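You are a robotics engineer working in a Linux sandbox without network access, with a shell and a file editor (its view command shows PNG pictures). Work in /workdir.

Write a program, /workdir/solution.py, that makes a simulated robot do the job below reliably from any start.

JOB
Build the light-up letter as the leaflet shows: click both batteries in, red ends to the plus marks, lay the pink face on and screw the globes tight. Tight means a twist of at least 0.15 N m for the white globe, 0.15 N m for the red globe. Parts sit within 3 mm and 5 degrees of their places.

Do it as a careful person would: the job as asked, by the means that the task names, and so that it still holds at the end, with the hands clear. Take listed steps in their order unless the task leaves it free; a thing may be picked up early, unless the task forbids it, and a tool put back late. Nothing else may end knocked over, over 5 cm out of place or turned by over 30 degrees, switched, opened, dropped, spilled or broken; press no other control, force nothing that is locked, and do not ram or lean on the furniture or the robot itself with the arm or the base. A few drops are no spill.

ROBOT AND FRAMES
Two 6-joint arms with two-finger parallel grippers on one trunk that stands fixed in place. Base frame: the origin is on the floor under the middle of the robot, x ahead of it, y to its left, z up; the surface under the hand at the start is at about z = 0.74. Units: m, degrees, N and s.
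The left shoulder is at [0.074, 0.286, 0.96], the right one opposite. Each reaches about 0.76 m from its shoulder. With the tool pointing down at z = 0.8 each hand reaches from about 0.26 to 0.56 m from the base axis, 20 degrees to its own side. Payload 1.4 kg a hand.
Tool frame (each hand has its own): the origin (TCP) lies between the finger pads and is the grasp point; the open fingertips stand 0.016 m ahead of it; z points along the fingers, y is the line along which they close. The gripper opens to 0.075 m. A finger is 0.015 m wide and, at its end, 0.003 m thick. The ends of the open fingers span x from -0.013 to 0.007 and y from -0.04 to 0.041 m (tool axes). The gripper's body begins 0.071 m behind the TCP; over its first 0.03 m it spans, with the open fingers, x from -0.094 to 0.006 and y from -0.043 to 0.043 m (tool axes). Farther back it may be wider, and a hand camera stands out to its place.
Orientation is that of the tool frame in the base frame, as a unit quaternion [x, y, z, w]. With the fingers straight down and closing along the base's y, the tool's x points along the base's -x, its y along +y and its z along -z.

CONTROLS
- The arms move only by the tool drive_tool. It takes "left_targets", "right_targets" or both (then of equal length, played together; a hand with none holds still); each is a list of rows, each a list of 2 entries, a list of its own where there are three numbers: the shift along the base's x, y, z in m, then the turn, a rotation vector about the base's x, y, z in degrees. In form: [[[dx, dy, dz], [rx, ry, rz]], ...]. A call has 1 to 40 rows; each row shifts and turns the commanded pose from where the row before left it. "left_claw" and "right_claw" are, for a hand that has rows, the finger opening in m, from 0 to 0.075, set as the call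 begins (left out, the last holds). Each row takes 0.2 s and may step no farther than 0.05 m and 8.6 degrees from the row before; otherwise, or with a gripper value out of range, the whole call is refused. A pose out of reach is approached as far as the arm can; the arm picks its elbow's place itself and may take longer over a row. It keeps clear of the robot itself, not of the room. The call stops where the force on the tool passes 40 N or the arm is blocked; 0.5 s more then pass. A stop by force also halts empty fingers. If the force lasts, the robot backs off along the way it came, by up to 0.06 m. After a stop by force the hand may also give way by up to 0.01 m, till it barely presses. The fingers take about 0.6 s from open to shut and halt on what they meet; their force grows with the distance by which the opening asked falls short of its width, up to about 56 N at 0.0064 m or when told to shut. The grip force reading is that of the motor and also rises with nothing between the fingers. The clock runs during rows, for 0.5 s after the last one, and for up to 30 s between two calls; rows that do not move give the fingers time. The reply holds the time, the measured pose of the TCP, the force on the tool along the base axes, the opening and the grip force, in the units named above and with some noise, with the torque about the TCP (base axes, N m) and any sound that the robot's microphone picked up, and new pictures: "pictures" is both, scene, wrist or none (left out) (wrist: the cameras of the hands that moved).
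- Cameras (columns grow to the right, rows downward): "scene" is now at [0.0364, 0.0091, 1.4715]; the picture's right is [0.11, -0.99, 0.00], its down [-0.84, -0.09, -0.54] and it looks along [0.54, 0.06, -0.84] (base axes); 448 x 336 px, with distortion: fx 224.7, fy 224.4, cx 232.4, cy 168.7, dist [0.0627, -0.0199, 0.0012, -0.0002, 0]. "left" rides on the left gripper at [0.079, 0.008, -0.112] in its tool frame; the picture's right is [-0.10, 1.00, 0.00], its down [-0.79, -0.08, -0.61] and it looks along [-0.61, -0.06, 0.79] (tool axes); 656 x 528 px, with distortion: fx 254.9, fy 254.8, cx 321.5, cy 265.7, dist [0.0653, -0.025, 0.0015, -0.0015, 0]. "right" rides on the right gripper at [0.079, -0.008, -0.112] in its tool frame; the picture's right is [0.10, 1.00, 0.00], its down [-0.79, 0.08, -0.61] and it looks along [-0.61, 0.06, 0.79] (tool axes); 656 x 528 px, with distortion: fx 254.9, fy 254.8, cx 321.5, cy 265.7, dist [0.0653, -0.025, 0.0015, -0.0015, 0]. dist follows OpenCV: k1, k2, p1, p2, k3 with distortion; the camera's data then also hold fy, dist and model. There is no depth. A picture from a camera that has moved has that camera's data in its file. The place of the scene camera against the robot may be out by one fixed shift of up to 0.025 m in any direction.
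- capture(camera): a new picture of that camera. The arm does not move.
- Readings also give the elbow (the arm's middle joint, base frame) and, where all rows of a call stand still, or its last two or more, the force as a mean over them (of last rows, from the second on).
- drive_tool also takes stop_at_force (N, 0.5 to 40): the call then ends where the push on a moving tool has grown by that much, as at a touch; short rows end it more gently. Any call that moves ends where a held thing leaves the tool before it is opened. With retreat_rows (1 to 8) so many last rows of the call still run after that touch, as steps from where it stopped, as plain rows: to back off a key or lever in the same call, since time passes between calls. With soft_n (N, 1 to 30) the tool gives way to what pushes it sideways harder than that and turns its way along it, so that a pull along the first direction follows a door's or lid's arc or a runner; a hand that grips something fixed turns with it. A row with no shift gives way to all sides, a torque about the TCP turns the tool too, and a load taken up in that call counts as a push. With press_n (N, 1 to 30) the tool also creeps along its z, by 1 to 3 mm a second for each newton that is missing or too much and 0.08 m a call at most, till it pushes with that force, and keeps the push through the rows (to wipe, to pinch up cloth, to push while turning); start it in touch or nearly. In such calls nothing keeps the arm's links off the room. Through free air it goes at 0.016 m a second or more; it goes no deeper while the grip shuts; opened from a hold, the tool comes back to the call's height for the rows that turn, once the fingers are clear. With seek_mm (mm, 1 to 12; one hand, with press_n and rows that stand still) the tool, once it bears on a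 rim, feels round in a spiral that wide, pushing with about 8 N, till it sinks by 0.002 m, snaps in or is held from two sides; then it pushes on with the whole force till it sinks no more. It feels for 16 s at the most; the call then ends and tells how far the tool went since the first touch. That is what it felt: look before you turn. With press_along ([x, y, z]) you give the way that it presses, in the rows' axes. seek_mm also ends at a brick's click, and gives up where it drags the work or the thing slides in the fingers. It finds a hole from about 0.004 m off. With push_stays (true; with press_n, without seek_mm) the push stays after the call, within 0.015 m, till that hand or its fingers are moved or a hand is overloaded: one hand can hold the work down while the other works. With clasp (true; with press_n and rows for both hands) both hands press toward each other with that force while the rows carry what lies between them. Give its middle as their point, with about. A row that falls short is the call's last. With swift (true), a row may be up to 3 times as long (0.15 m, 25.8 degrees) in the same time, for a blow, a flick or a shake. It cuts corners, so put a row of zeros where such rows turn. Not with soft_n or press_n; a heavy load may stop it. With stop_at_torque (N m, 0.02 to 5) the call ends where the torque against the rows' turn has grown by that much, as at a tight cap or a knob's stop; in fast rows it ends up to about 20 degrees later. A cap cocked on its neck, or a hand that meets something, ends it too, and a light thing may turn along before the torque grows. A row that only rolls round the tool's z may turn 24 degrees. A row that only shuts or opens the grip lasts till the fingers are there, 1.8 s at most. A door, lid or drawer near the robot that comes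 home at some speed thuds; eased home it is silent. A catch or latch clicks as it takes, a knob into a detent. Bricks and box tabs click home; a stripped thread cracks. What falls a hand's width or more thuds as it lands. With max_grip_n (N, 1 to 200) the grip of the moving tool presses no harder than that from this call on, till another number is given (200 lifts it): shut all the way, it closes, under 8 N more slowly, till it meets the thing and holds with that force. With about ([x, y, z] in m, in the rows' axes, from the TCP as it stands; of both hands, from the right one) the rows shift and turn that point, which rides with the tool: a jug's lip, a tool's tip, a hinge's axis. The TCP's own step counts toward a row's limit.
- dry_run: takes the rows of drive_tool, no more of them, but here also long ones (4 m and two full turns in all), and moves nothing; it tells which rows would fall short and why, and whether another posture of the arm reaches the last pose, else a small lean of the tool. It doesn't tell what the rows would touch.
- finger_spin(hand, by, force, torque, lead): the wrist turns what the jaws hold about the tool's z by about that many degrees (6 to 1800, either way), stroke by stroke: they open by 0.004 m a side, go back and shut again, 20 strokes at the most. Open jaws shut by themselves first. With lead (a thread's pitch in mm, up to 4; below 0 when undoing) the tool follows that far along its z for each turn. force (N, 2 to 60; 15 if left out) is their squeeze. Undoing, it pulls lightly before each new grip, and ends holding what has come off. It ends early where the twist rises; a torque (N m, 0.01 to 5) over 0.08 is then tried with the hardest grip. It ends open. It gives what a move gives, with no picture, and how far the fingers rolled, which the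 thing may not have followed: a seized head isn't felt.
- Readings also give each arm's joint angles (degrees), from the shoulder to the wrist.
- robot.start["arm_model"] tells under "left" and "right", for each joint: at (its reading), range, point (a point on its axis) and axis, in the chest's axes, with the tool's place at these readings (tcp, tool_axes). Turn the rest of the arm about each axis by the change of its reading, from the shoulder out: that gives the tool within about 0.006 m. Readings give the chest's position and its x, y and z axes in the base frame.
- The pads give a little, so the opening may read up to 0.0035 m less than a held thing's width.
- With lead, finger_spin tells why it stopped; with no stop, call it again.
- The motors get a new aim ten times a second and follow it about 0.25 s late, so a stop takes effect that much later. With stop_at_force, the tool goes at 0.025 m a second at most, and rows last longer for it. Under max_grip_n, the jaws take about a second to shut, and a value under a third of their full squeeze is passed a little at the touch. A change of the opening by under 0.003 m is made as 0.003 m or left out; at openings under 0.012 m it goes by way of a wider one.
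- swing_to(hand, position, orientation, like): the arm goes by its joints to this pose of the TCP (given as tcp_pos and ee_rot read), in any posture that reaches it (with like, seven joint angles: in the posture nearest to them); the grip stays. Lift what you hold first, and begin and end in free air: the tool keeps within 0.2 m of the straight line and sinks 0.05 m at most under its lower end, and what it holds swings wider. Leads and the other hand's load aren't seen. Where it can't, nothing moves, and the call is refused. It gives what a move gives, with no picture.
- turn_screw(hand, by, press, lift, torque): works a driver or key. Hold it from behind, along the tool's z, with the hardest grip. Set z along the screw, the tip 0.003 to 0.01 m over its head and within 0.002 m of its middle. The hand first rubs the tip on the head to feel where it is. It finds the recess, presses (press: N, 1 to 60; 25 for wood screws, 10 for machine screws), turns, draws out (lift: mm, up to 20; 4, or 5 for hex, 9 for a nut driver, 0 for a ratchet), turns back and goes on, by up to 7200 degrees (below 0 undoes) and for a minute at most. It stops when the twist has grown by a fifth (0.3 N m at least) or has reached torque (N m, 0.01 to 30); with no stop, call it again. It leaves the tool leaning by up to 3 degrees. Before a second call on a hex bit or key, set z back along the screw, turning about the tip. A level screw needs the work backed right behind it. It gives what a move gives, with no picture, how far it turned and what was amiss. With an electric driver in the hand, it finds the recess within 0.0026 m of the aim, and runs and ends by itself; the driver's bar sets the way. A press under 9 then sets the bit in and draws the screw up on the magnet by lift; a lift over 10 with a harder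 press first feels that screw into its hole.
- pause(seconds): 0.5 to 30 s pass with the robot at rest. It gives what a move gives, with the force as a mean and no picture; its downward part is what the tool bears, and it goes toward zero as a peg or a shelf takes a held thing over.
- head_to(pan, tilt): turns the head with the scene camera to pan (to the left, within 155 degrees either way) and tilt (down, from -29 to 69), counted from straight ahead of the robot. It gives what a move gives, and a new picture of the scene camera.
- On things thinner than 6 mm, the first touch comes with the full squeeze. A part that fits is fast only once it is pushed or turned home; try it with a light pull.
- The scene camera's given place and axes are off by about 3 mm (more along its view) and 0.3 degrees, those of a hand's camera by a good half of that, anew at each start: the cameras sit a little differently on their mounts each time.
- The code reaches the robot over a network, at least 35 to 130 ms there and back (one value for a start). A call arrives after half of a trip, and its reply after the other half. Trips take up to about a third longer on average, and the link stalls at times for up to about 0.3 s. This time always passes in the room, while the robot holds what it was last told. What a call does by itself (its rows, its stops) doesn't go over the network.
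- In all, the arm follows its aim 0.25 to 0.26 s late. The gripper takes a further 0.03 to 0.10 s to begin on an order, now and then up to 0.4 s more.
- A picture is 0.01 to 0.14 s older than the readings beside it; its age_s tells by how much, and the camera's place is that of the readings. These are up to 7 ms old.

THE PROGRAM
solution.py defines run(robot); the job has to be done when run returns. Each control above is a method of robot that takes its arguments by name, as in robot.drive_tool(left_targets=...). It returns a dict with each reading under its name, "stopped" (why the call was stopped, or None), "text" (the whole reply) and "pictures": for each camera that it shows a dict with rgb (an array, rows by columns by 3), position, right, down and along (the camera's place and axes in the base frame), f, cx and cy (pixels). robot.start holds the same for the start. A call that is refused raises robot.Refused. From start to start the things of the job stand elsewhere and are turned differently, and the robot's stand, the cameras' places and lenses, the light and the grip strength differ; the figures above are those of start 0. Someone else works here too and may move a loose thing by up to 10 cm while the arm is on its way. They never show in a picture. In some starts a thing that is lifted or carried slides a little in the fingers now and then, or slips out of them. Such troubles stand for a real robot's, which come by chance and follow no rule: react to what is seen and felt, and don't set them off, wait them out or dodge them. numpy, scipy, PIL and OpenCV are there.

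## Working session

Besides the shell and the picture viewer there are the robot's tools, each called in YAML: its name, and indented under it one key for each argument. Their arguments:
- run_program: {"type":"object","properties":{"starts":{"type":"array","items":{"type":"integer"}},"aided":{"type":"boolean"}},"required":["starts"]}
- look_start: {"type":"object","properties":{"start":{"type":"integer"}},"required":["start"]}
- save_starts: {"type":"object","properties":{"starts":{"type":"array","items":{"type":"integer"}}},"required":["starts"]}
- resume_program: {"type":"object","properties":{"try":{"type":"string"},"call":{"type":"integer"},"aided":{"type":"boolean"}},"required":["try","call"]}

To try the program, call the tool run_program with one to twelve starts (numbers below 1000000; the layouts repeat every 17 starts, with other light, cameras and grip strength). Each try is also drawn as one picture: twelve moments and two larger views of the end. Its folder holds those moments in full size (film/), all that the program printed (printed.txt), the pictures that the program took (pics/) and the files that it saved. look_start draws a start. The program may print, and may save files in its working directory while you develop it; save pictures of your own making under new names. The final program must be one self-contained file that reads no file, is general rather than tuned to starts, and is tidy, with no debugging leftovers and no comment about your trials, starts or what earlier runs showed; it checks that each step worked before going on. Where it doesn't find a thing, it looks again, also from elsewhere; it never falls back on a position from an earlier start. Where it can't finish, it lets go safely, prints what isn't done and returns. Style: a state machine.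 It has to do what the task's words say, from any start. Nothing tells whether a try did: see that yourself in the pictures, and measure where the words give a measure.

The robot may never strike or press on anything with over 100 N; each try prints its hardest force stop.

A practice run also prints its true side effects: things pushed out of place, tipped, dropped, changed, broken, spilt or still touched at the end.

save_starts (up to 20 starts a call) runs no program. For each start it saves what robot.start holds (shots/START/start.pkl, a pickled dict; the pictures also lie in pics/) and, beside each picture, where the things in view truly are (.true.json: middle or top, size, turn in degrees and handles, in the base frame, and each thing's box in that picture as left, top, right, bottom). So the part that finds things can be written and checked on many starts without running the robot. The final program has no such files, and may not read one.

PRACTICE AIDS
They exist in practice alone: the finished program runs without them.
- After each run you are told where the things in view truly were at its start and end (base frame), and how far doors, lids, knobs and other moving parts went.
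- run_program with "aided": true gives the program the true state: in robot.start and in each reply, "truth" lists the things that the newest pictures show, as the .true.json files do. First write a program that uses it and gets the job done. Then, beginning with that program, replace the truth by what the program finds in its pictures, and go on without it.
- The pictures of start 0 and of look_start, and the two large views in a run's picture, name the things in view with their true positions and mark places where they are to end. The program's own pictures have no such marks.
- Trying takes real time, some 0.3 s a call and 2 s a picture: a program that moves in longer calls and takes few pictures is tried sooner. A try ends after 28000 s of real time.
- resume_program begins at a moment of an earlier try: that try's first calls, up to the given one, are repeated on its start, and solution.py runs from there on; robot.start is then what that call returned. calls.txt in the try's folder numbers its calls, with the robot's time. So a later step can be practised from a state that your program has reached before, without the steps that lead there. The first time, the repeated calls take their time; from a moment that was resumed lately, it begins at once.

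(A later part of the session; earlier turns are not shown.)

```bash
cd /workdir && sed -n 1,620p solution.py
```

```text
"""Builds the light-up letter: batteries, face, white globes, red globes.

Everything is planned in the kit frame: its origin lies on the work board under
the middle of the J's bend, x runs along the stem and z points up.  Poses are
4 x 4 matrices, lengths metres and angles radians unless said otherwise.
"""
from itertools import product

import cv2
import numpy as np
from scipy.linalg import block_diag
from scipy.ndimage import gaussian_filter1d
from scipy.optimize import linear_sum_assignment
from scipy.spatial.transform import Rotation

# ---------------------------------------------------------------- the kit

BOARD = (-0.0977, 0.2011, 0.3797)          # near edge, far edge, half width
BOARD_THICK = 0.009
# Blocks glued to the board (x from, x to, y from, y to, height): the shell's chocks and the face's rests.
BLOCKS = np.array([[29, 152, -91, -80, 6], [91, 152, -24, -13, 6], [-91, -80, -23, 23, 6], [-6, 22, 80, 91, 6],
                   [183, 194, -74, -30, 6], [112, 124, 186, 220, 9], [33, 45, 186, 220, 9],
                   [-42, -30, 205, 233, 9], [-38, -26, 280, 308, 9]]) / 1000
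OUTER, INNER = 0.0791, 0.0248              # radii of the J's bend
STEM_END, HOOK_END = 0.1821, 0.0220
WALL, RIM = 0.0037, 0.0252
FACE_THICK, FACE_SEAT = 0.008, 0.0256
POSTS = np.array([[0.160, -0.052], [0.080, -0.052], [0.0, -0.052], [-0.052, 0.0], [0.0, 0.052]])
POST_COLOURS = ("white", "red", "white", "red", "white")    # as on the leaflet
THREAD_RADIUS, THREAD_TOP, POST_TOP = 0.005, 0.043, 0.049
HOLE_RADIUS = 0.00527
HOLDERS = np.array([[0.120, -0.052], [0.040, -0.052]])
BED, PLUS_OFFSET = 0.0073, 0.011
CELL_RADIUS, CELL_CAP = 0.0071, 0.0047                      # the cap is the bare end at its foot
CELL_FOOT, CELL_BAND, CELL_HEAD = -0.025, 0.0074, 0.0238    # blue from foot to band, then red
GLOBE_RADIUS, GLOBE_HEIGHT = 0.01675, 0.021                 # height of its middle over its foot

# Outline of one finger (tool axes, y counted outward from the pad).
FINGER = np.array([[-45.79, 2.13, -29.72], [-17.64, 0.22, 1.28], [-4.95, 0.27, 15.63],
                   [5.57, 0.40, 15.92], [5.96, 2.85, 15.22], [6.17, 7.51, -11.99],
                   [6.01, 23.58, -49.97], [3.87, 25.14, -68.28]]) / 1000
FINGER_TIP = 0.016

UP = np.array([0.0, 0.0, 1.0])
DEG = np.pi / 180


# ---------------------------------------------------------------- geometry

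def rot(vector):
    return cv2.Rodrigues(np.array(vector, float))[0]


def rotvec(matrix):
    return cv2.Rodrigues(np.ascontiguousarray(matrix[:3, :3]))[0].ravel()


def unit(vector):
    return vector / np.maximum(np.linalg.norm(vector, axis=-1, keepdims=True), 1e-12)


def wrap(angle):
    return (angle + np.pi) % (2 * np.pi) - np.pi


def pose_of(place=(0, 0, 0), axes=None):
    pose = np.eye(4)
    pose[:3, 3] = place
    if axes is not None:
        pose[:3, :3] = axes
    return pose


def inverse(pose):
    return pose_of(-pose[:3, :3].T @ pose[:3, 3], pose[:3, :3].T)


def apply(pose, points):
    return np.asarray(points) @ pose[:3, :3].T + pose[:3, 3]


def moved(pose, step):
    """Shifts a pose by step[:3] and turns it about its own origin by step[3:]."""
    return pose_of(pose[:3, 3] + step[:3], rot(step[3:]) @ pose[:3, :3])


def gap(first, second):
    """The step that takes the first pose to the second."""
    return np.r_[second[:3, 3] - first[:3, 3], rotvec(second[:3, :3] @ first[:3, :3].T)]


def raised(pose, height):
    return pose_of(pose[:3, 3] + UP * height, pose[:3, :3])


def spun(pose, middle, angle):
    """Turns a pose about the upright line through a point."""
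    turn = rot(UP * angle)
    return pose_of(middle + turn @ (pose[:3, 3] - middle), turn @ pose[:3, :3])


def heading_of(vector):
    return np.arctan2(vector[1], vector[0])


def heading(pose):
    return heading_of(pose[:, 0])


def bearing_of(tool):
    return np.arctan2(-tool[0, 1], tool[1, 1])


def lean_of(tool):
    return np.arctan2(-tool[2, 0], -tool[2, 2])


def tool_axes(bearing, lean):
    """Fingers down, leaning forward along a bearing, closing level and across it."""
    return rot(UP * bearing) @ rot([0, -lean, 0]) @ np.diag([-1.0, 1.0, -1.0])


def spread(shift, turn, frame=np.eye(4)):
    """Information matrix of a pose known to within these sigmas (mm, degrees) along a frame's axes."""
    sigmas = np.r_[np.broadcast_to(shift, 3) / 1000, np.broadcast_to(turn, 3) * DEG]
    axes = np.kron(np.eye(2), frame[:3, :3])
    return axes @ np.diag(sigmas ** -2.0) @ axes.T


# ---------------------------------------------------------------- edge models
# An edge model is an array of rows: point, tangent, colour.  Seen from the
# camera, the picture's share of that colour rises to the left of the tangent.

BRIGHT, DARK = (0.33, 0.33, 0.33), (-0.33, -0.33, -0.33)
BLUISH, PALE, BROWN = (0, 0, 1), (-0.3, 0, 1), (0.6, 0, -0.8)
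PINK, GREENISH = (0, -0.5, 1), (0, 0.6, 0.4)
RED, BLUE = (0.6, -1, 0.2), (-0.7, 0, 0.7)
ANY = (0, 0, 0)                                               # a change of any colour, either way


def line(first, second, count, margin=0.06):
    first, second = np.array(first, float), np.array(second, float)
    share = np.linspace(margin, 1 - margin, count)[:, None]
    return np.c_[first + (second - first) * share, np.tile(unit(second - first), (count, 1))]


def arc(middle, radius, begin, end, count, axes=((1, 0, 0), (0, 1, 0))):
    angle = (begin + (end - begin) * (np.arange(count) + 0.5) / count) * DEG
    cos, sin = np.cos(angle)[:, None], np.sin(angle)[:, None]
    first, second = np.array(axes, float)
    return np.c_[middle + radius * (cos * first + sin * second),
                 np.sign(end - begin) * (cos * second - sin * first)]


def letter(height, inset=0.0):
    """The outline of the J, counterclockwise."""
    out, inn, stem, hook = OUTER - inset, INNER + inset, STEM_END - inset, HOOK_END - inset
    middle = UP * height
    parts = [line([0, -out, 0], [stem, -out, 0], 45, 0.015), line([stem, -out, 0], [stem, -inn, 0], 12),
             line([stem, -inn, 0], [0, -inn, 0], 45, 0.015), arc(0, inn, -90, -270, 22),
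             line([0, inn, 0], [hook, inn, 0], 5), line([hook, inn, 0], [hook, out, 0], 12),
             line([hook, out, 0], [0, out, 0], 5), arc(0, out, 90, 270, 60)]
    return np.vstack(parts) + np.r_[middle, 0, 0, 0]


def tinted(curve, colour, keep=slice(None)):
    return np.c_[curve, np.tile(colour, (len(curve), 1))][keep]


def facing(curve, eye):
    """How squarely the upright wall under a curve faces the eye."""
    return (np.cross(curve[:, 3:], UP) * unit(eye - curve[:, :3])).sum(1)


def rod_sides(first, second, radius, eye, count):
    """The two lines that bound a cylinder as seen from the eye."""
    along = unit(second - first)
    toward = eye - first - along * ((eye - first) @ along)
    share = radius / max(np.linalg.norm(toward), 1.01 * radius)
    front = unit(toward) * radius * share
    side = np.cross(along, unit(toward)) * radius * np.sqrt(1 - share ** 2)
    return np.vstack([line(first + front + side, second + front + side, count, 0.1),
                      line(second + front - side, first + front - side, count, 0.1)])


def board_edges(eye):
    near, far, half = BOARD
    corners = [[near, -half, 0], [far, -half, 0], [far, half, 0], [near, half, 0]]
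    rim = np.vstack([line(corners[k], corners[(k + 1) % 4], (16, 40)[k % 2]) for k in range(4)])
    return tinted(rim, BROWN, facing(rim, eye) < -0.05)


def foot_edges(eye):
    """Where the shell meets the board."""
    foot = letter(0)
    return tinted(foot, PALE, facing(foot, eye) > 0.25)


def plus_outline(middle, arm=0.006, half=0.0018):
    parts = []
    for quarter in range(4):
        turn = rot(UP * quarter * np.pi / 2)
        a, b, c, d = middle + np.array([[half, -half, 0], [arm, -half, 0],
                                        [arm, half, 0], [half, half, 0]]) @ turn.T
        parts += [line(a, b, 2, 0.35), line(b, c, 1, 0.5), line(c, d, 2, 0.35)]
    return np.vstack(parts)


def open_shell_edges(eye, empty_holders):
    rim, lip = letter(RIM), letter(RIM, WALL)
    parts = [tinted(rim, BLUISH, np.abs(facing(rim, eye)) > 0.08),
             tinted(lip, DARK, facing(lip, eye) < -0.2)]
    for (x, y), plus in empty_holders:
        bed = np.vstack([line([x - 0.012, y - 0.0067, BED], [x + 0.012, y - 0.0067, BED], 8),
                         line([x + 0.012, y + 0.0067, BED], [x - 0.012, y + 0.0067, BED], 8)])
        parts.append(tinted(bed, DARK, facing(bed, eye) < 0.05))
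        if plus:
            parts.append(tinted(plus_outline([x + plus * PLUS_OFFSET, y, BED]), RED))
    return np.vstack(parts)


def face_edges(eye, holes=True):
    """The face in its own frame, whose origin is on its underside."""
    top, bottom = letter(FACE_THICK), letter(0)
    front = facing(top, eye)
    parts = [tinted(top, BLUISH, front < 0), tinted(top, GREENISH, front > 0.3)]
    if holes:
        parts.append(tinted(bottom, PINK, front > 0.3))
        parts += [tinted(arc([x, y, FACE_THICK], HOLE_RADIUS, 360, 0, 12), GREENISH) for x, y in POSTS]
    return np.vstack(parts)


def globe_edges(eye, colour):
    """The outline of a globe in a frame at its middle."""
    share = GLOBE_RADIUS / max(np.linalg.norm(eye), 1.01 * GLOBE_RADIUS)
    toward = unit(eye)
    across = unit(np.cross([0.01, 0.02, 1], toward))
    ring = arc(toward * GLOBE_RADIUS * share, GLOBE_RADIUS * np.sqrt(1 - share ** 2), 0, 360, 60,
               (across, np.cross(toward, across)))
    return tinted(ring, colour)


def cell_edges(eye):
    """A battery in a frame at its middle, with x toward its red end."""
    blue_end, band, red_end = (np.array([x, 0, 0]) for x in (CELL_FOOT, CELL_BAND, CELL_HEAD))
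    toward = unit(eye * [0, 1, 1])
    axes = (toward, np.cross([1, 0, 0], toward))
    parts = [tinted(rod_sides(blue_end, band, CELL_RADIUS, eye, 14), BLUE),
             tinted(rod_sides(band, red_end, CELL_RADIUS, eye, 7), RED),
             tinted(arc(band, CELL_RADIUS, -65, 65, 12, axes), (0.7, 0, -0.7))]
    if eye[0] < CELL_HEAD:
        parts.append(tinted(arc(red_end, CELL_RADIUS, 60, -60, 12, axes), RED))
    if eye[0] > CELL_FOOT:
        parts.append(tinted(arc(blue_end, CELL_RADIUS, -60, 60, 12, axes), BLUE))
    elif unit(eye - blue_end)[0] < -0.45:
        parts.append(tinted(arc(blue_end, CELL_CAP, 0, 360, 24, axes), BLUE))
    else:
        parts.append(tinted(arc(blue_end, CELL_CAP, -50, 50, 10, axes), BLUE))
    return np.vstack(parts)


def finger_outline(width, side):
    return FINGER * [1, side, 1] + [0, side * width / 2, 0]


def finger_edges(width):
    parts = []
    for side in (-1, 1):
        corners = finger_outline(width, side)
        for k, count in enumerate((6, 6, 3, 1, 6, 10, 5)):
            ends = corners[k:k + 2][::-side]
            parts.append(line(ends[0], ends[1], count, 0.15 if count > 1 else 0.5))
    return tinted(np.vstack(parts), DARK)


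# ---------------------------------------------------------------- pictures

class Match:
    """The result of fitting a model to a picture."""

    def __init__(self, pose, information, inliers, sought):
        self.pose, self.information, self.inliers = pose, information, inliers
        self.share = inliers / max(sought, 1)

    def holds(self, inliers, share):
        return self.inliers >= inliers and self.share >= share


class View:
    """A picture, the pose of its camera and a mask of what the hand hides."""

    def __init__(self, picture):
        self.image = np.asarray(picture["rgb"], np.float32)
        axes = np.column_stack([picture["right"], picture["down"], picture["along"]])
        self.pose = pose_of(picture["position"], Rotation.from_matrix(axes).as_matrix())
        self.focal = np.array([picture["f"], picture.get("fy", picture["f"])])
        self.centre = np.array([picture["cx"], picture["cy"]])
        self.lens = np.array(picture.get("dist", np.zeros(5)), float)
        self.hidden = np.zeros(self.image.shape[:2], np.uint8)

    @property
    def eye(self):
        return self.pose[:3, 3]

    def project(self, points):
        local = (np.asarray(points) - self.eye) @ self.pose[:3, :3]
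        depth = np.maximum(local[..., 2], 1e-3)
        x, y = local[..., 0] / depth, local[..., 1] / depth
        r2 = np.minimum(x * x + y * y, 3.0)
        k1, k2, p1, p2, k3 = self.lens
        gain = 1 + r2 * (k1 + r2 * (k2 + r2 * k3))
        flat = np.stack([x * gain + 2 * p1 * x * y + p2 * (r2 + 2 * x * x),
                         y * gain + p1 * (r2 + 2 * y * y) + 2 * p2 * x * y], -1)
        flat[local[..., 2] < 0.01] = 20
        return np.clip(flat, -20, 20) * self.focal + self.centre

    def hide(self, points, margin=4):
        """Masks the convex hull of these points."""
        ahead = (points - self.eye) @ self.pose[:3, 2] > 0.012
        if ahead.sum() >= 3:
            hull = cv2.convexHull(np.round(self.project(points[ahead])).astype(np.int32))
            cv2.fillConvexPoly(self.hidden, hull, 1)
            cv2.polylines(self.hidden, [hull], True, 1, 2 * margin + 1)

    def hide_hand(self, tool, width):
        for side in (-1, 1):
            outline = finger_outline(width, side)
            root = [[-0.09, side * width / 2, -0.07], [0.006, side * width / 2, -0.068]]
            self.hide(apply(tool, np.vstack([outline, root])))
        body = [[x, y, z] for x in (-0.09, 0.008) for y in (-0.052, 0.052) for z in (-0.066, -0.13)]
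        self.hide(apply(tool, body))

    def sample(self, chart, points):
        """A chart's values at these points (rows by columns), and which of them are in sight."""
        pixels = self.project(points).astype(np.float32)
        seen = cv2.remap(self.hidden, pixels, None, cv2.INTER_NEAREST, borderValue=1) == 0
        return cv2.remap(chart, pixels, None, cv2.INTER_LINEAR), seen

    def find_edges(self, points, tangents, colours, reach):
        """Looks across each edge for the nearest strong rise of its colour."""
        pixels = self.project(points)
        along = unit(self.project(points + tangents * 2e-4) - pixels)
        normal = np.c_[along[:, 1], -along[:, 0]]
        steps = np.arange(-reach - 3, reach + 3.01, 0.5)
        track = (pixels[:, None] + normal[:, None] * steps[:, None]).astype(np.float32)
        beside = along[:, None].astype(np.float32)
        profile = sum(cv2.remap(self.image, track + k * beside, None, cv2.INTER_CUBIC,
                                borderMode=cv2.BORDER_REPLICATE) for k in (-1, 0, 1)) / 3
        change = 2 * gaussian_filter1d(profile, 1.2, axis=1, order=1)
        slope = np.where(colours.any(1)[:, None], (change * colours[:, None]).sum(2), np.linalg.norm(change, axis=2) / 2)
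        blocked = cv2.remap(self.hidden, track, None, cv2.INTER_NEAREST, borderValue=1) > 0
        peak = np.zeros_like(blocked)
        peak[:, 6:-6] = (slope[:, 6:-6] >= slope[:, 5:-7]) & (slope[:, 6:-6] > slope[:, 7:-5])
        score = slope * np.exp(-0.5 * (steps / reach) ** 2) * (peak & ~blocked)
        rows, best = np.arange(len(points)), np.clip(score.argmax(1), 1, len(steps) - 2)
        before, top, after = (slope[rows, best + k] for k in (-1, 0, 1))
        offset = steps[best] + 0.25 * (before - after) / np.minimum(before - 2 * top + after, -1e-6)
        seen = ~blocked[:, len(steps) // 2]
        return pixels + normal * offset[:, None], normal, seen & (score[rows, best] > 3), seen

    def fit(self, model, pose, prior, reach, blur=1.2, bloom=0.01):
        """Slides a rigid model onto the picture's edges, from coarse to fine.

        model(pose) gives the edges in its own frame; prior is the information
        on the first pose.  In pixels, blur is the error allowed for in each
        edge, and bloom how far a soft picture may push all of them in or out.
        """
        first, prior, swell = pose, block_diag(prior, bloom ** -2), 0.0
        for span in [r for r in (24, 16, 10, 6, 4) if r <= reach] + [3, 2]:
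            edges = model(pose)
            if len(edges) == 0:
                return Match(first, prior[:6, :6], 0, 0)
            hits, normal, found, seen = self.find_edges(
                apply(pose, edges[:, :3]), edges[:, 3:6] @ pose[:3, :3].T, edges[:, 6:], span)
            local, hits, normal = edges[found, :3], hits[found], normal[found]
            for scale in np.maximum(span * np.array([0.5, 0.3, 0.2, 0.15, 0.12]), 0.5):
                points = apply(pose, local)
                pixels = self.project(points)
                miss = ((pixels - hits) * normal).sum(1) + swell
                push = np.stack([((self.project(points + 1e-5 * axis) - pixels) * normal).sum(1)
                                 for axis in np.eye(3)], 1) / 1e-5
                slope = np.c_[push, np.cross(points - pose[:3, 3], push), np.full(len(push), span < 5)]
                weight = 1 / (1 + (miss / scale) ** 2) / blur ** 2
                information = slope.T @ (slope * weight[:, None]) + prior
                step = np.linalg.solve(information, slope.T @ (weight * miss) + prior @ np.r_[gap(first, pose), swell])
                pose, swell = moved(pose, -step[:6]), swell - step[6]
        return Match(pose, information[:6, :6], int((np.abs(miss) < 1).sum()), int(seen.sum()))


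# ---------------------------------------------------------------- arms

JOINTS = [0, 1, 3, 4, 5, 6]                                   # the third reading is a dummy
FRICTION = np.array([0.28, 0.52, 0.52, 0.50, 0.20, 0.30]) * DEG    # a moving joint's lag
PLAY = np.array([0.12, 0.06, 0.06, 0.12, 0.20, 0.20]) * DEG
STIFFNESS = np.array([80.0, 80.0, 80.0, 10.0, 10.0, 10.0])         # N m for each radian of lag
LINK_MASSES = np.array([0, 1.0, 1.0, 0.4, 0.3, 0.8])
GIVE = np.array([0, 0.08, 0.08, 0.28, 0.30, 0.05]) * DEG      # of the gears, for each N m
LEAST_ELBOW = 20 * DEG                                        # the readings are no good on a straight arm


class Arm:
    """Kinematics of one arm, and a Kalman filter for what its readings miss.

    The state is the kit's place and heading, the joints' zero errors, their
    give under gravity and their play of the moment.
    """

    def __init__(self, start, side):
        model, chest = start["arm_model"][side], np.array(start["chest position"])
        self.side = side
        self.zero = np.array(model["at"])[JOINTS] * DEG
        self.limits = np.array(model["range"], float)[JOINTS] * DEG
        self.limits[2, 0] = LEAST_ELBOW
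        self.pivots = np.array(model["point"])[JOINTS] + chest
        self.axes = unit(np.array(model["axis"], float)[JOINTS])
        axes = Rotation.from_matrix(np.transpose(model["tool_axes"])).as_matrix()
        self.rest = pose_of(model["tcp"] + chest, axes)
        self.state = np.r_[np.zeros(10), GIVE, np.zeros(6)]
        self.covariance = np.diag(np.r_[0.03, 0.03, 0.006, 3 * DEG, np.array([1, 1, 1, 2, 2, 3]) * DEG,
                                        0.6 * GIVE + 1e-6, PLAY] ** 2)
        self.joints = self.zero
        self.read(start)
        self.aim = self.chain(self.joints)[0]                 # the pose last commanded
        self.push = 0                                         # the downward force last commanded
        self.mount = inverse(self.chain(self.joints)[0]) @ View(start["pictures"][side]).pose
        self.load, self.placed = None, False                  # what it holds; whether it has seen the kit

    def chain(self, joints):
        """The tool's pose in the base frame, its Jacobian and the joints' places."""
        turn, shift, pivots, axes = np.eye(3), np.zeros(3), [], []
        for pivot, axis, angle in zip(self.pivots, self.axes, joints - self.zero):
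            pivots.append(turn @ pivot + shift)
            axes.append(turn @ axis)
            step = rot(axes[-1] * angle)
            turn, shift = step @ turn, step @ (shift - pivots[-1]) + pivots[-1]
        pose, pivots, axes = pose_of(shift, turn) @ self.rest, np.array(pivots), np.array(axes)
        return pose, np.vstack([np.cross(axes, pose[:3, 3] - pivots).T, axes.T]), pivots

    def read(self, reply):
        """Takes in a reply; the finer reading of the TCP sharpens the joints' readings."""
        joints = np.array(reply[self.side + "_joint angles"])[JOINTS] * DEG
        pose, jacobian, _ = self.chain(joints)
        slope = jacobian[:3] / 1e-4
        miss = (reply[self.side + "_tcp_pos"] - pose[:3, 3]) / 1e-4
        joints = joints + np.linalg.solve(slope.T @ slope + np.eye(6) / 5e-4 ** 2, slope.T @ miss)
        keep = np.r_[np.ones(16), np.exp(-np.abs(joints - self.joints) / (4 * DEG))]
        self.state = self.state * keep
        self.covariance = self.covariance * np.outer(keep, keep)
        self.covariance[16:, 16:] += np.diag((1 - keep[16:] ** 2) * PLAY ** 2)
        self.joints, self.width = joints, reply[self.side + "_width"]
        self.grip = reply[self.side + "_gripper_force"]
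        self.force = np.array(reply.get(self.side + "_mean force", reply[self.side + "_wrist_force"]))
        self.moment = np.array(reply[self.side + "_moment"])

    def weight(self, joints):
        """The torque of gravity on each joint."""
        pose, jacobian, pivots = self.chain(joints)
        middles = (pivots + np.vstack([pivots[1:], pose[:3, 3]])) / 2
        mass = np.cumsum(LINK_MASSES[::-1])[::-1]
        moment = np.cumsum((LINK_MASSES[:, None] * middles)[::-1], 0)[::-1] - mass[:, None] * pivots
        return (np.cross(moment, -9.81 * UP) * jacobian[3:].T).sum(1)

    def error(self, joints):
        return self.state[4:10] + self.state[10:16] * self.weight(joints) + self.state[16:]

    @property
    def kit(self):
        return pose_of(self.state[:3], rot(UP * self.state[3]))

    def tool(self, joints=None):
        """Where the tool truly is, in the kit frame."""
        joints = self.joints if joints is None else joints
        return inverse(self.kit) @ self.chain(joints + self.error(joints))[0]

    def solve(self, target, seed=None, margin=1.5 * DEG):
        """The readings at which the tool truly has this pose, or None if out of reach."""
        goal, scale = self.kit @ target, np.array([1, 1, 1, 0.3, 0.3, 0.3])
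        if seed is None:
            azimuth, mirror = heading_of(goal[:2, 3] - self.pivots[0, :2]), self.axes[0, 2]
            roll = np.clip(mirror * wrap(azimuth - bearing_of(goal)), *self.limits[5])
            seed = [mirror * azimuth, 40 * DEG, 80 * DEG, 60 * DEG - lean_of(goal), 90 * DEG, roll]
        joints, last = np.array(seed), np.inf
        for _ in range(30):
            pose, jacobian, _ = self.chain(joints)
            miss, slope = gap(pose, goal) * scale, jacobian * scale[:, None]
            if np.linalg.norm(miss) < 2e-5:
                joints = joints - self.error(joints)
                inside = np.minimum(joints - self.limits[:, 0], self.limits[:, 1] - joints)
                return joints if inside.min() > margin and self.clears_trunk(joints) else None
            if np.linalg.norm(miss) > 0.97 * last:
                return None
            last = np.linalg.norm(miss)
            step = np.linalg.solve(slope.T @ slope + 1e-5 * np.eye(6), slope.T @ miss)
            joints = joints + step * min(1, 0.4 / np.abs(step).max())
            joints = np.clip(joints, self.limits[:, 0], self.limits[:, 1])
        return None

    def clears_trunk(self, joints):
        """Whether fingers, camera and the gripper's back keep ahead of or above the arms' base plate."""
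        eye = self.mount[:3, 3]
        points = apply(self.chain(joints)[0], [(0, 0, 0), eye, eye, (-0.094, -0.043, -0.071), (-0.094, 0.043, -0.071)])
        ahead, above = points[:, 0] > [0.228, 0.2, 0.155, 0.2, 0.2], points[:, 2] > [0.9, 0.88, 0.98, 0.98, 0.98]
        return (ahead | above).all()

    def outward(self, place):
        """The bearing from the shoulder to a place in the kit frame."""
        return heading_of(place[:2] - apply(inverse(self.kit), self.pivots[0])[:2])

    def bearing_down(self, joints, force):
        """The command under which the tool, held at these joints, presses straight down."""
        return joints - force * self.chain(joints)[1][2] / STIFFNESS

    def camera_slope(self):
        """How the camera's pose in the kit frame depends on the state."""
        pose, jacobian, _ = self.chain(self.joints + self.error(self.joints))
        eye, back = apply(pose, self.mount[:3, 3]), self.kit[:3, :3].T
        shift = jacobian[:3] + np.cross(jacobian[3:].T, eye - pose[:3, 3]).T
        by_joint = np.vstack([back @ shift, back @ jacobian[3:]])
        by_kit = np.zeros((6, 4))
        by_kit[:3, :3] = -back
        by_kit[:, 3] = -np.r_[np.cross(UP, apply(inverse(self.kit), eye)), UP]
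        return np.c_[by_kit, by_joint, by_joint * self.weight(self.joints), by_joint]

    def camera_doubt(self):
        slope = self.camera_slope()
        return slope @ self.covariance @ slope.T + np.diag([2e-4] * 3 + [5e-4] * 3) ** 2

    def loosen(self, shift, turn):
        """Allows that the kit has moved by about so much."""
        self.covariance = self.covariance + np.diag(np.r_[shift, shift, shift / 2, turn, np.zeros(18)] ** 2)

    def learn(self, camera, information):
        """Takes in the camera pose that a fit reached from this arm's own estimate."""
        slope, doubt = self.camera_slope(), self.camera_doubt()
        gain = self.covariance @ slope.T @ np.linalg.inv(doubt)
        for _ in range(2):
            self.state = self.state + gain @ gap(self.tool() @ self.mount, camera)
        self.covariance = self.covariance - gain @ (doubt - np.linalg.inv(information)) @ gain.T
        droop = max(self.state[7], 0)                         # a drooping wrist uses up the elbow's reach
        self.limits[2, 0] = 2 * np.arccos(np.cos(LEAST_ELBOW / 2) - droop / 2)


# ---------------------------------------------------------------- searching

TABLE_HEIGHT = 0.74
WORKPLACE = (np.array([0.42, 0.0]), np.array([0.25, 0.35]))   # where the kit is sought: middle, half sizes
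AREA = (np.array([0.03, 0.0]), np.array([0.20, 0.48]))        # where loose parts are sought


def ramp(values, low, high):
    return np.clip((values - low) / (high - low), 0, 1)


def colour_charts(image):
    """How much each pixel looks like the board, or is white, red, blue or pink."""
    red, green, blue = np.moveaxis(cv2.GaussianBlur(image, (0, 0), 0.7) + 6, 2, 0)
    lit = ramp(np.maximum(red, blue), 30, 55)
    warmth = (red - blue) / (red + blue)
    return {"board": lit * ramp(warmth, 0.20, 0.30) * ramp(green / red, 0.50, 0.60) * ramp(green / blue, 1.1, 1.3),
            "white": ramp(blue, 50, 80) * ramp(warmth, 0.32, 0.22) * ramp(red / green, 0.85, 0.92)
            * ramp(green / blue, 0.92, 0.98),
            "red": lit * ramp(green / red, 0.55, 0.42) * ramp(blue / red, 0.60, 0.48),
            "blue": lit * ramp(blue / red, 1.25, 1.6),
            "pink": lit * ramp(blue / green, 0.93, 1.05) * ramp(red / green, 1.03, 1.10)}


def box(x0, x1, y0, y1):
    return np.array([[x0, y0], [x1, y0], [x1, y1], [x0, y1]])


def lattice(area, height, cell, border=0):
    ticks = [m + cell * np.arange(-int(s / cell) - border, int(s / cell) + border + 1) for m, s in zip(*area)]
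    return np.stack(np.meshgrid(*ticks, [height], indexing="ij"), -1)[:, :, 0]


def seek(view, stencils, height, area, cell, headings):
    """Lays the picture flat at a height and slides stencils over it.

    stencils gives for each colour a list of outlines with signed weights.  The
    result is the score and the best heading for each place, and the places.
    """
    size = max(np.linalg.norm(outline[:, :2], axis=1).max() for layers in stencils.values() for outline, _ in layers)
    radius = int(size / cell) + 1
    grid, charts, scores = lattice(area, height, cell, radius), colour_charts(view.image), 0
    for colour, layers in stencils.items():
        values, seen = view.sample(charts[colour], grid)
        flat, turned = ((2 * values - 1) * seen).astype(np.float32), []
        for angle in headings:
            stencil = np.zeros((2 * radius + 1, 2 * radius + 1), np.float32)
            for outline, weight in layers:
                corners = (outline[:, :2] @ rot(UP * angle)[:2, :2].T) / cell + radius
                cv2.fillPoly(stencil, [np.round(corners[:, ::-1] * 8).astype(np.int32)], weight, shift=3)
            for part in (stencil > 0, stencil < 0):
                stencil[part] /= 2 * np.abs(stencil[part]).sum()
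            turned.append(cv2.matchTemplate(flat, stencil, cv2.TM_CCORR))
        scores = scores + np.array(turned) / len(stencils)
    return scores.max(0), np.asarray(headings)[scores.argmax(0)], grid[radius:-radius, radius:-radius]


def best_poses(result, least, count=1, apart=0.02):
    """The highest peaks of a search, as level poses."""
    scores, headings, places = result
    scores, found = scores.copy(), []
    while len(found) < count and scores.max() > least:
        peak = np.unravel_index(scores.argmax(), scores.shape)
        found.append(pose_of(places[peak], rot(UP * headings[peak])))
        scores[np.linalg.norm(places - places[peak], axis=2) < apart] = -1
    return found


def seek_kit(view, height, area, headings):
    """The brown board with the shell on it."""
    near, far, half = BOARD
    lift = (view.eye[2] - height) / (view.eye[2] - height - RIM / 2)
    shell = letter(0)[:, :2] * lift + (1 - lift) * (view.eye[:2] - area[0])
    layers = [(box(near - 0.03, far + 0.015, -half - 0.03, half + 0.03), -1), (box(near, far, -half, half), 1),
              (letter(0, -0.03), 4), (shell, -4)]
    return seek(view, {"board": layers}, height, area, 0.005, headings)
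```

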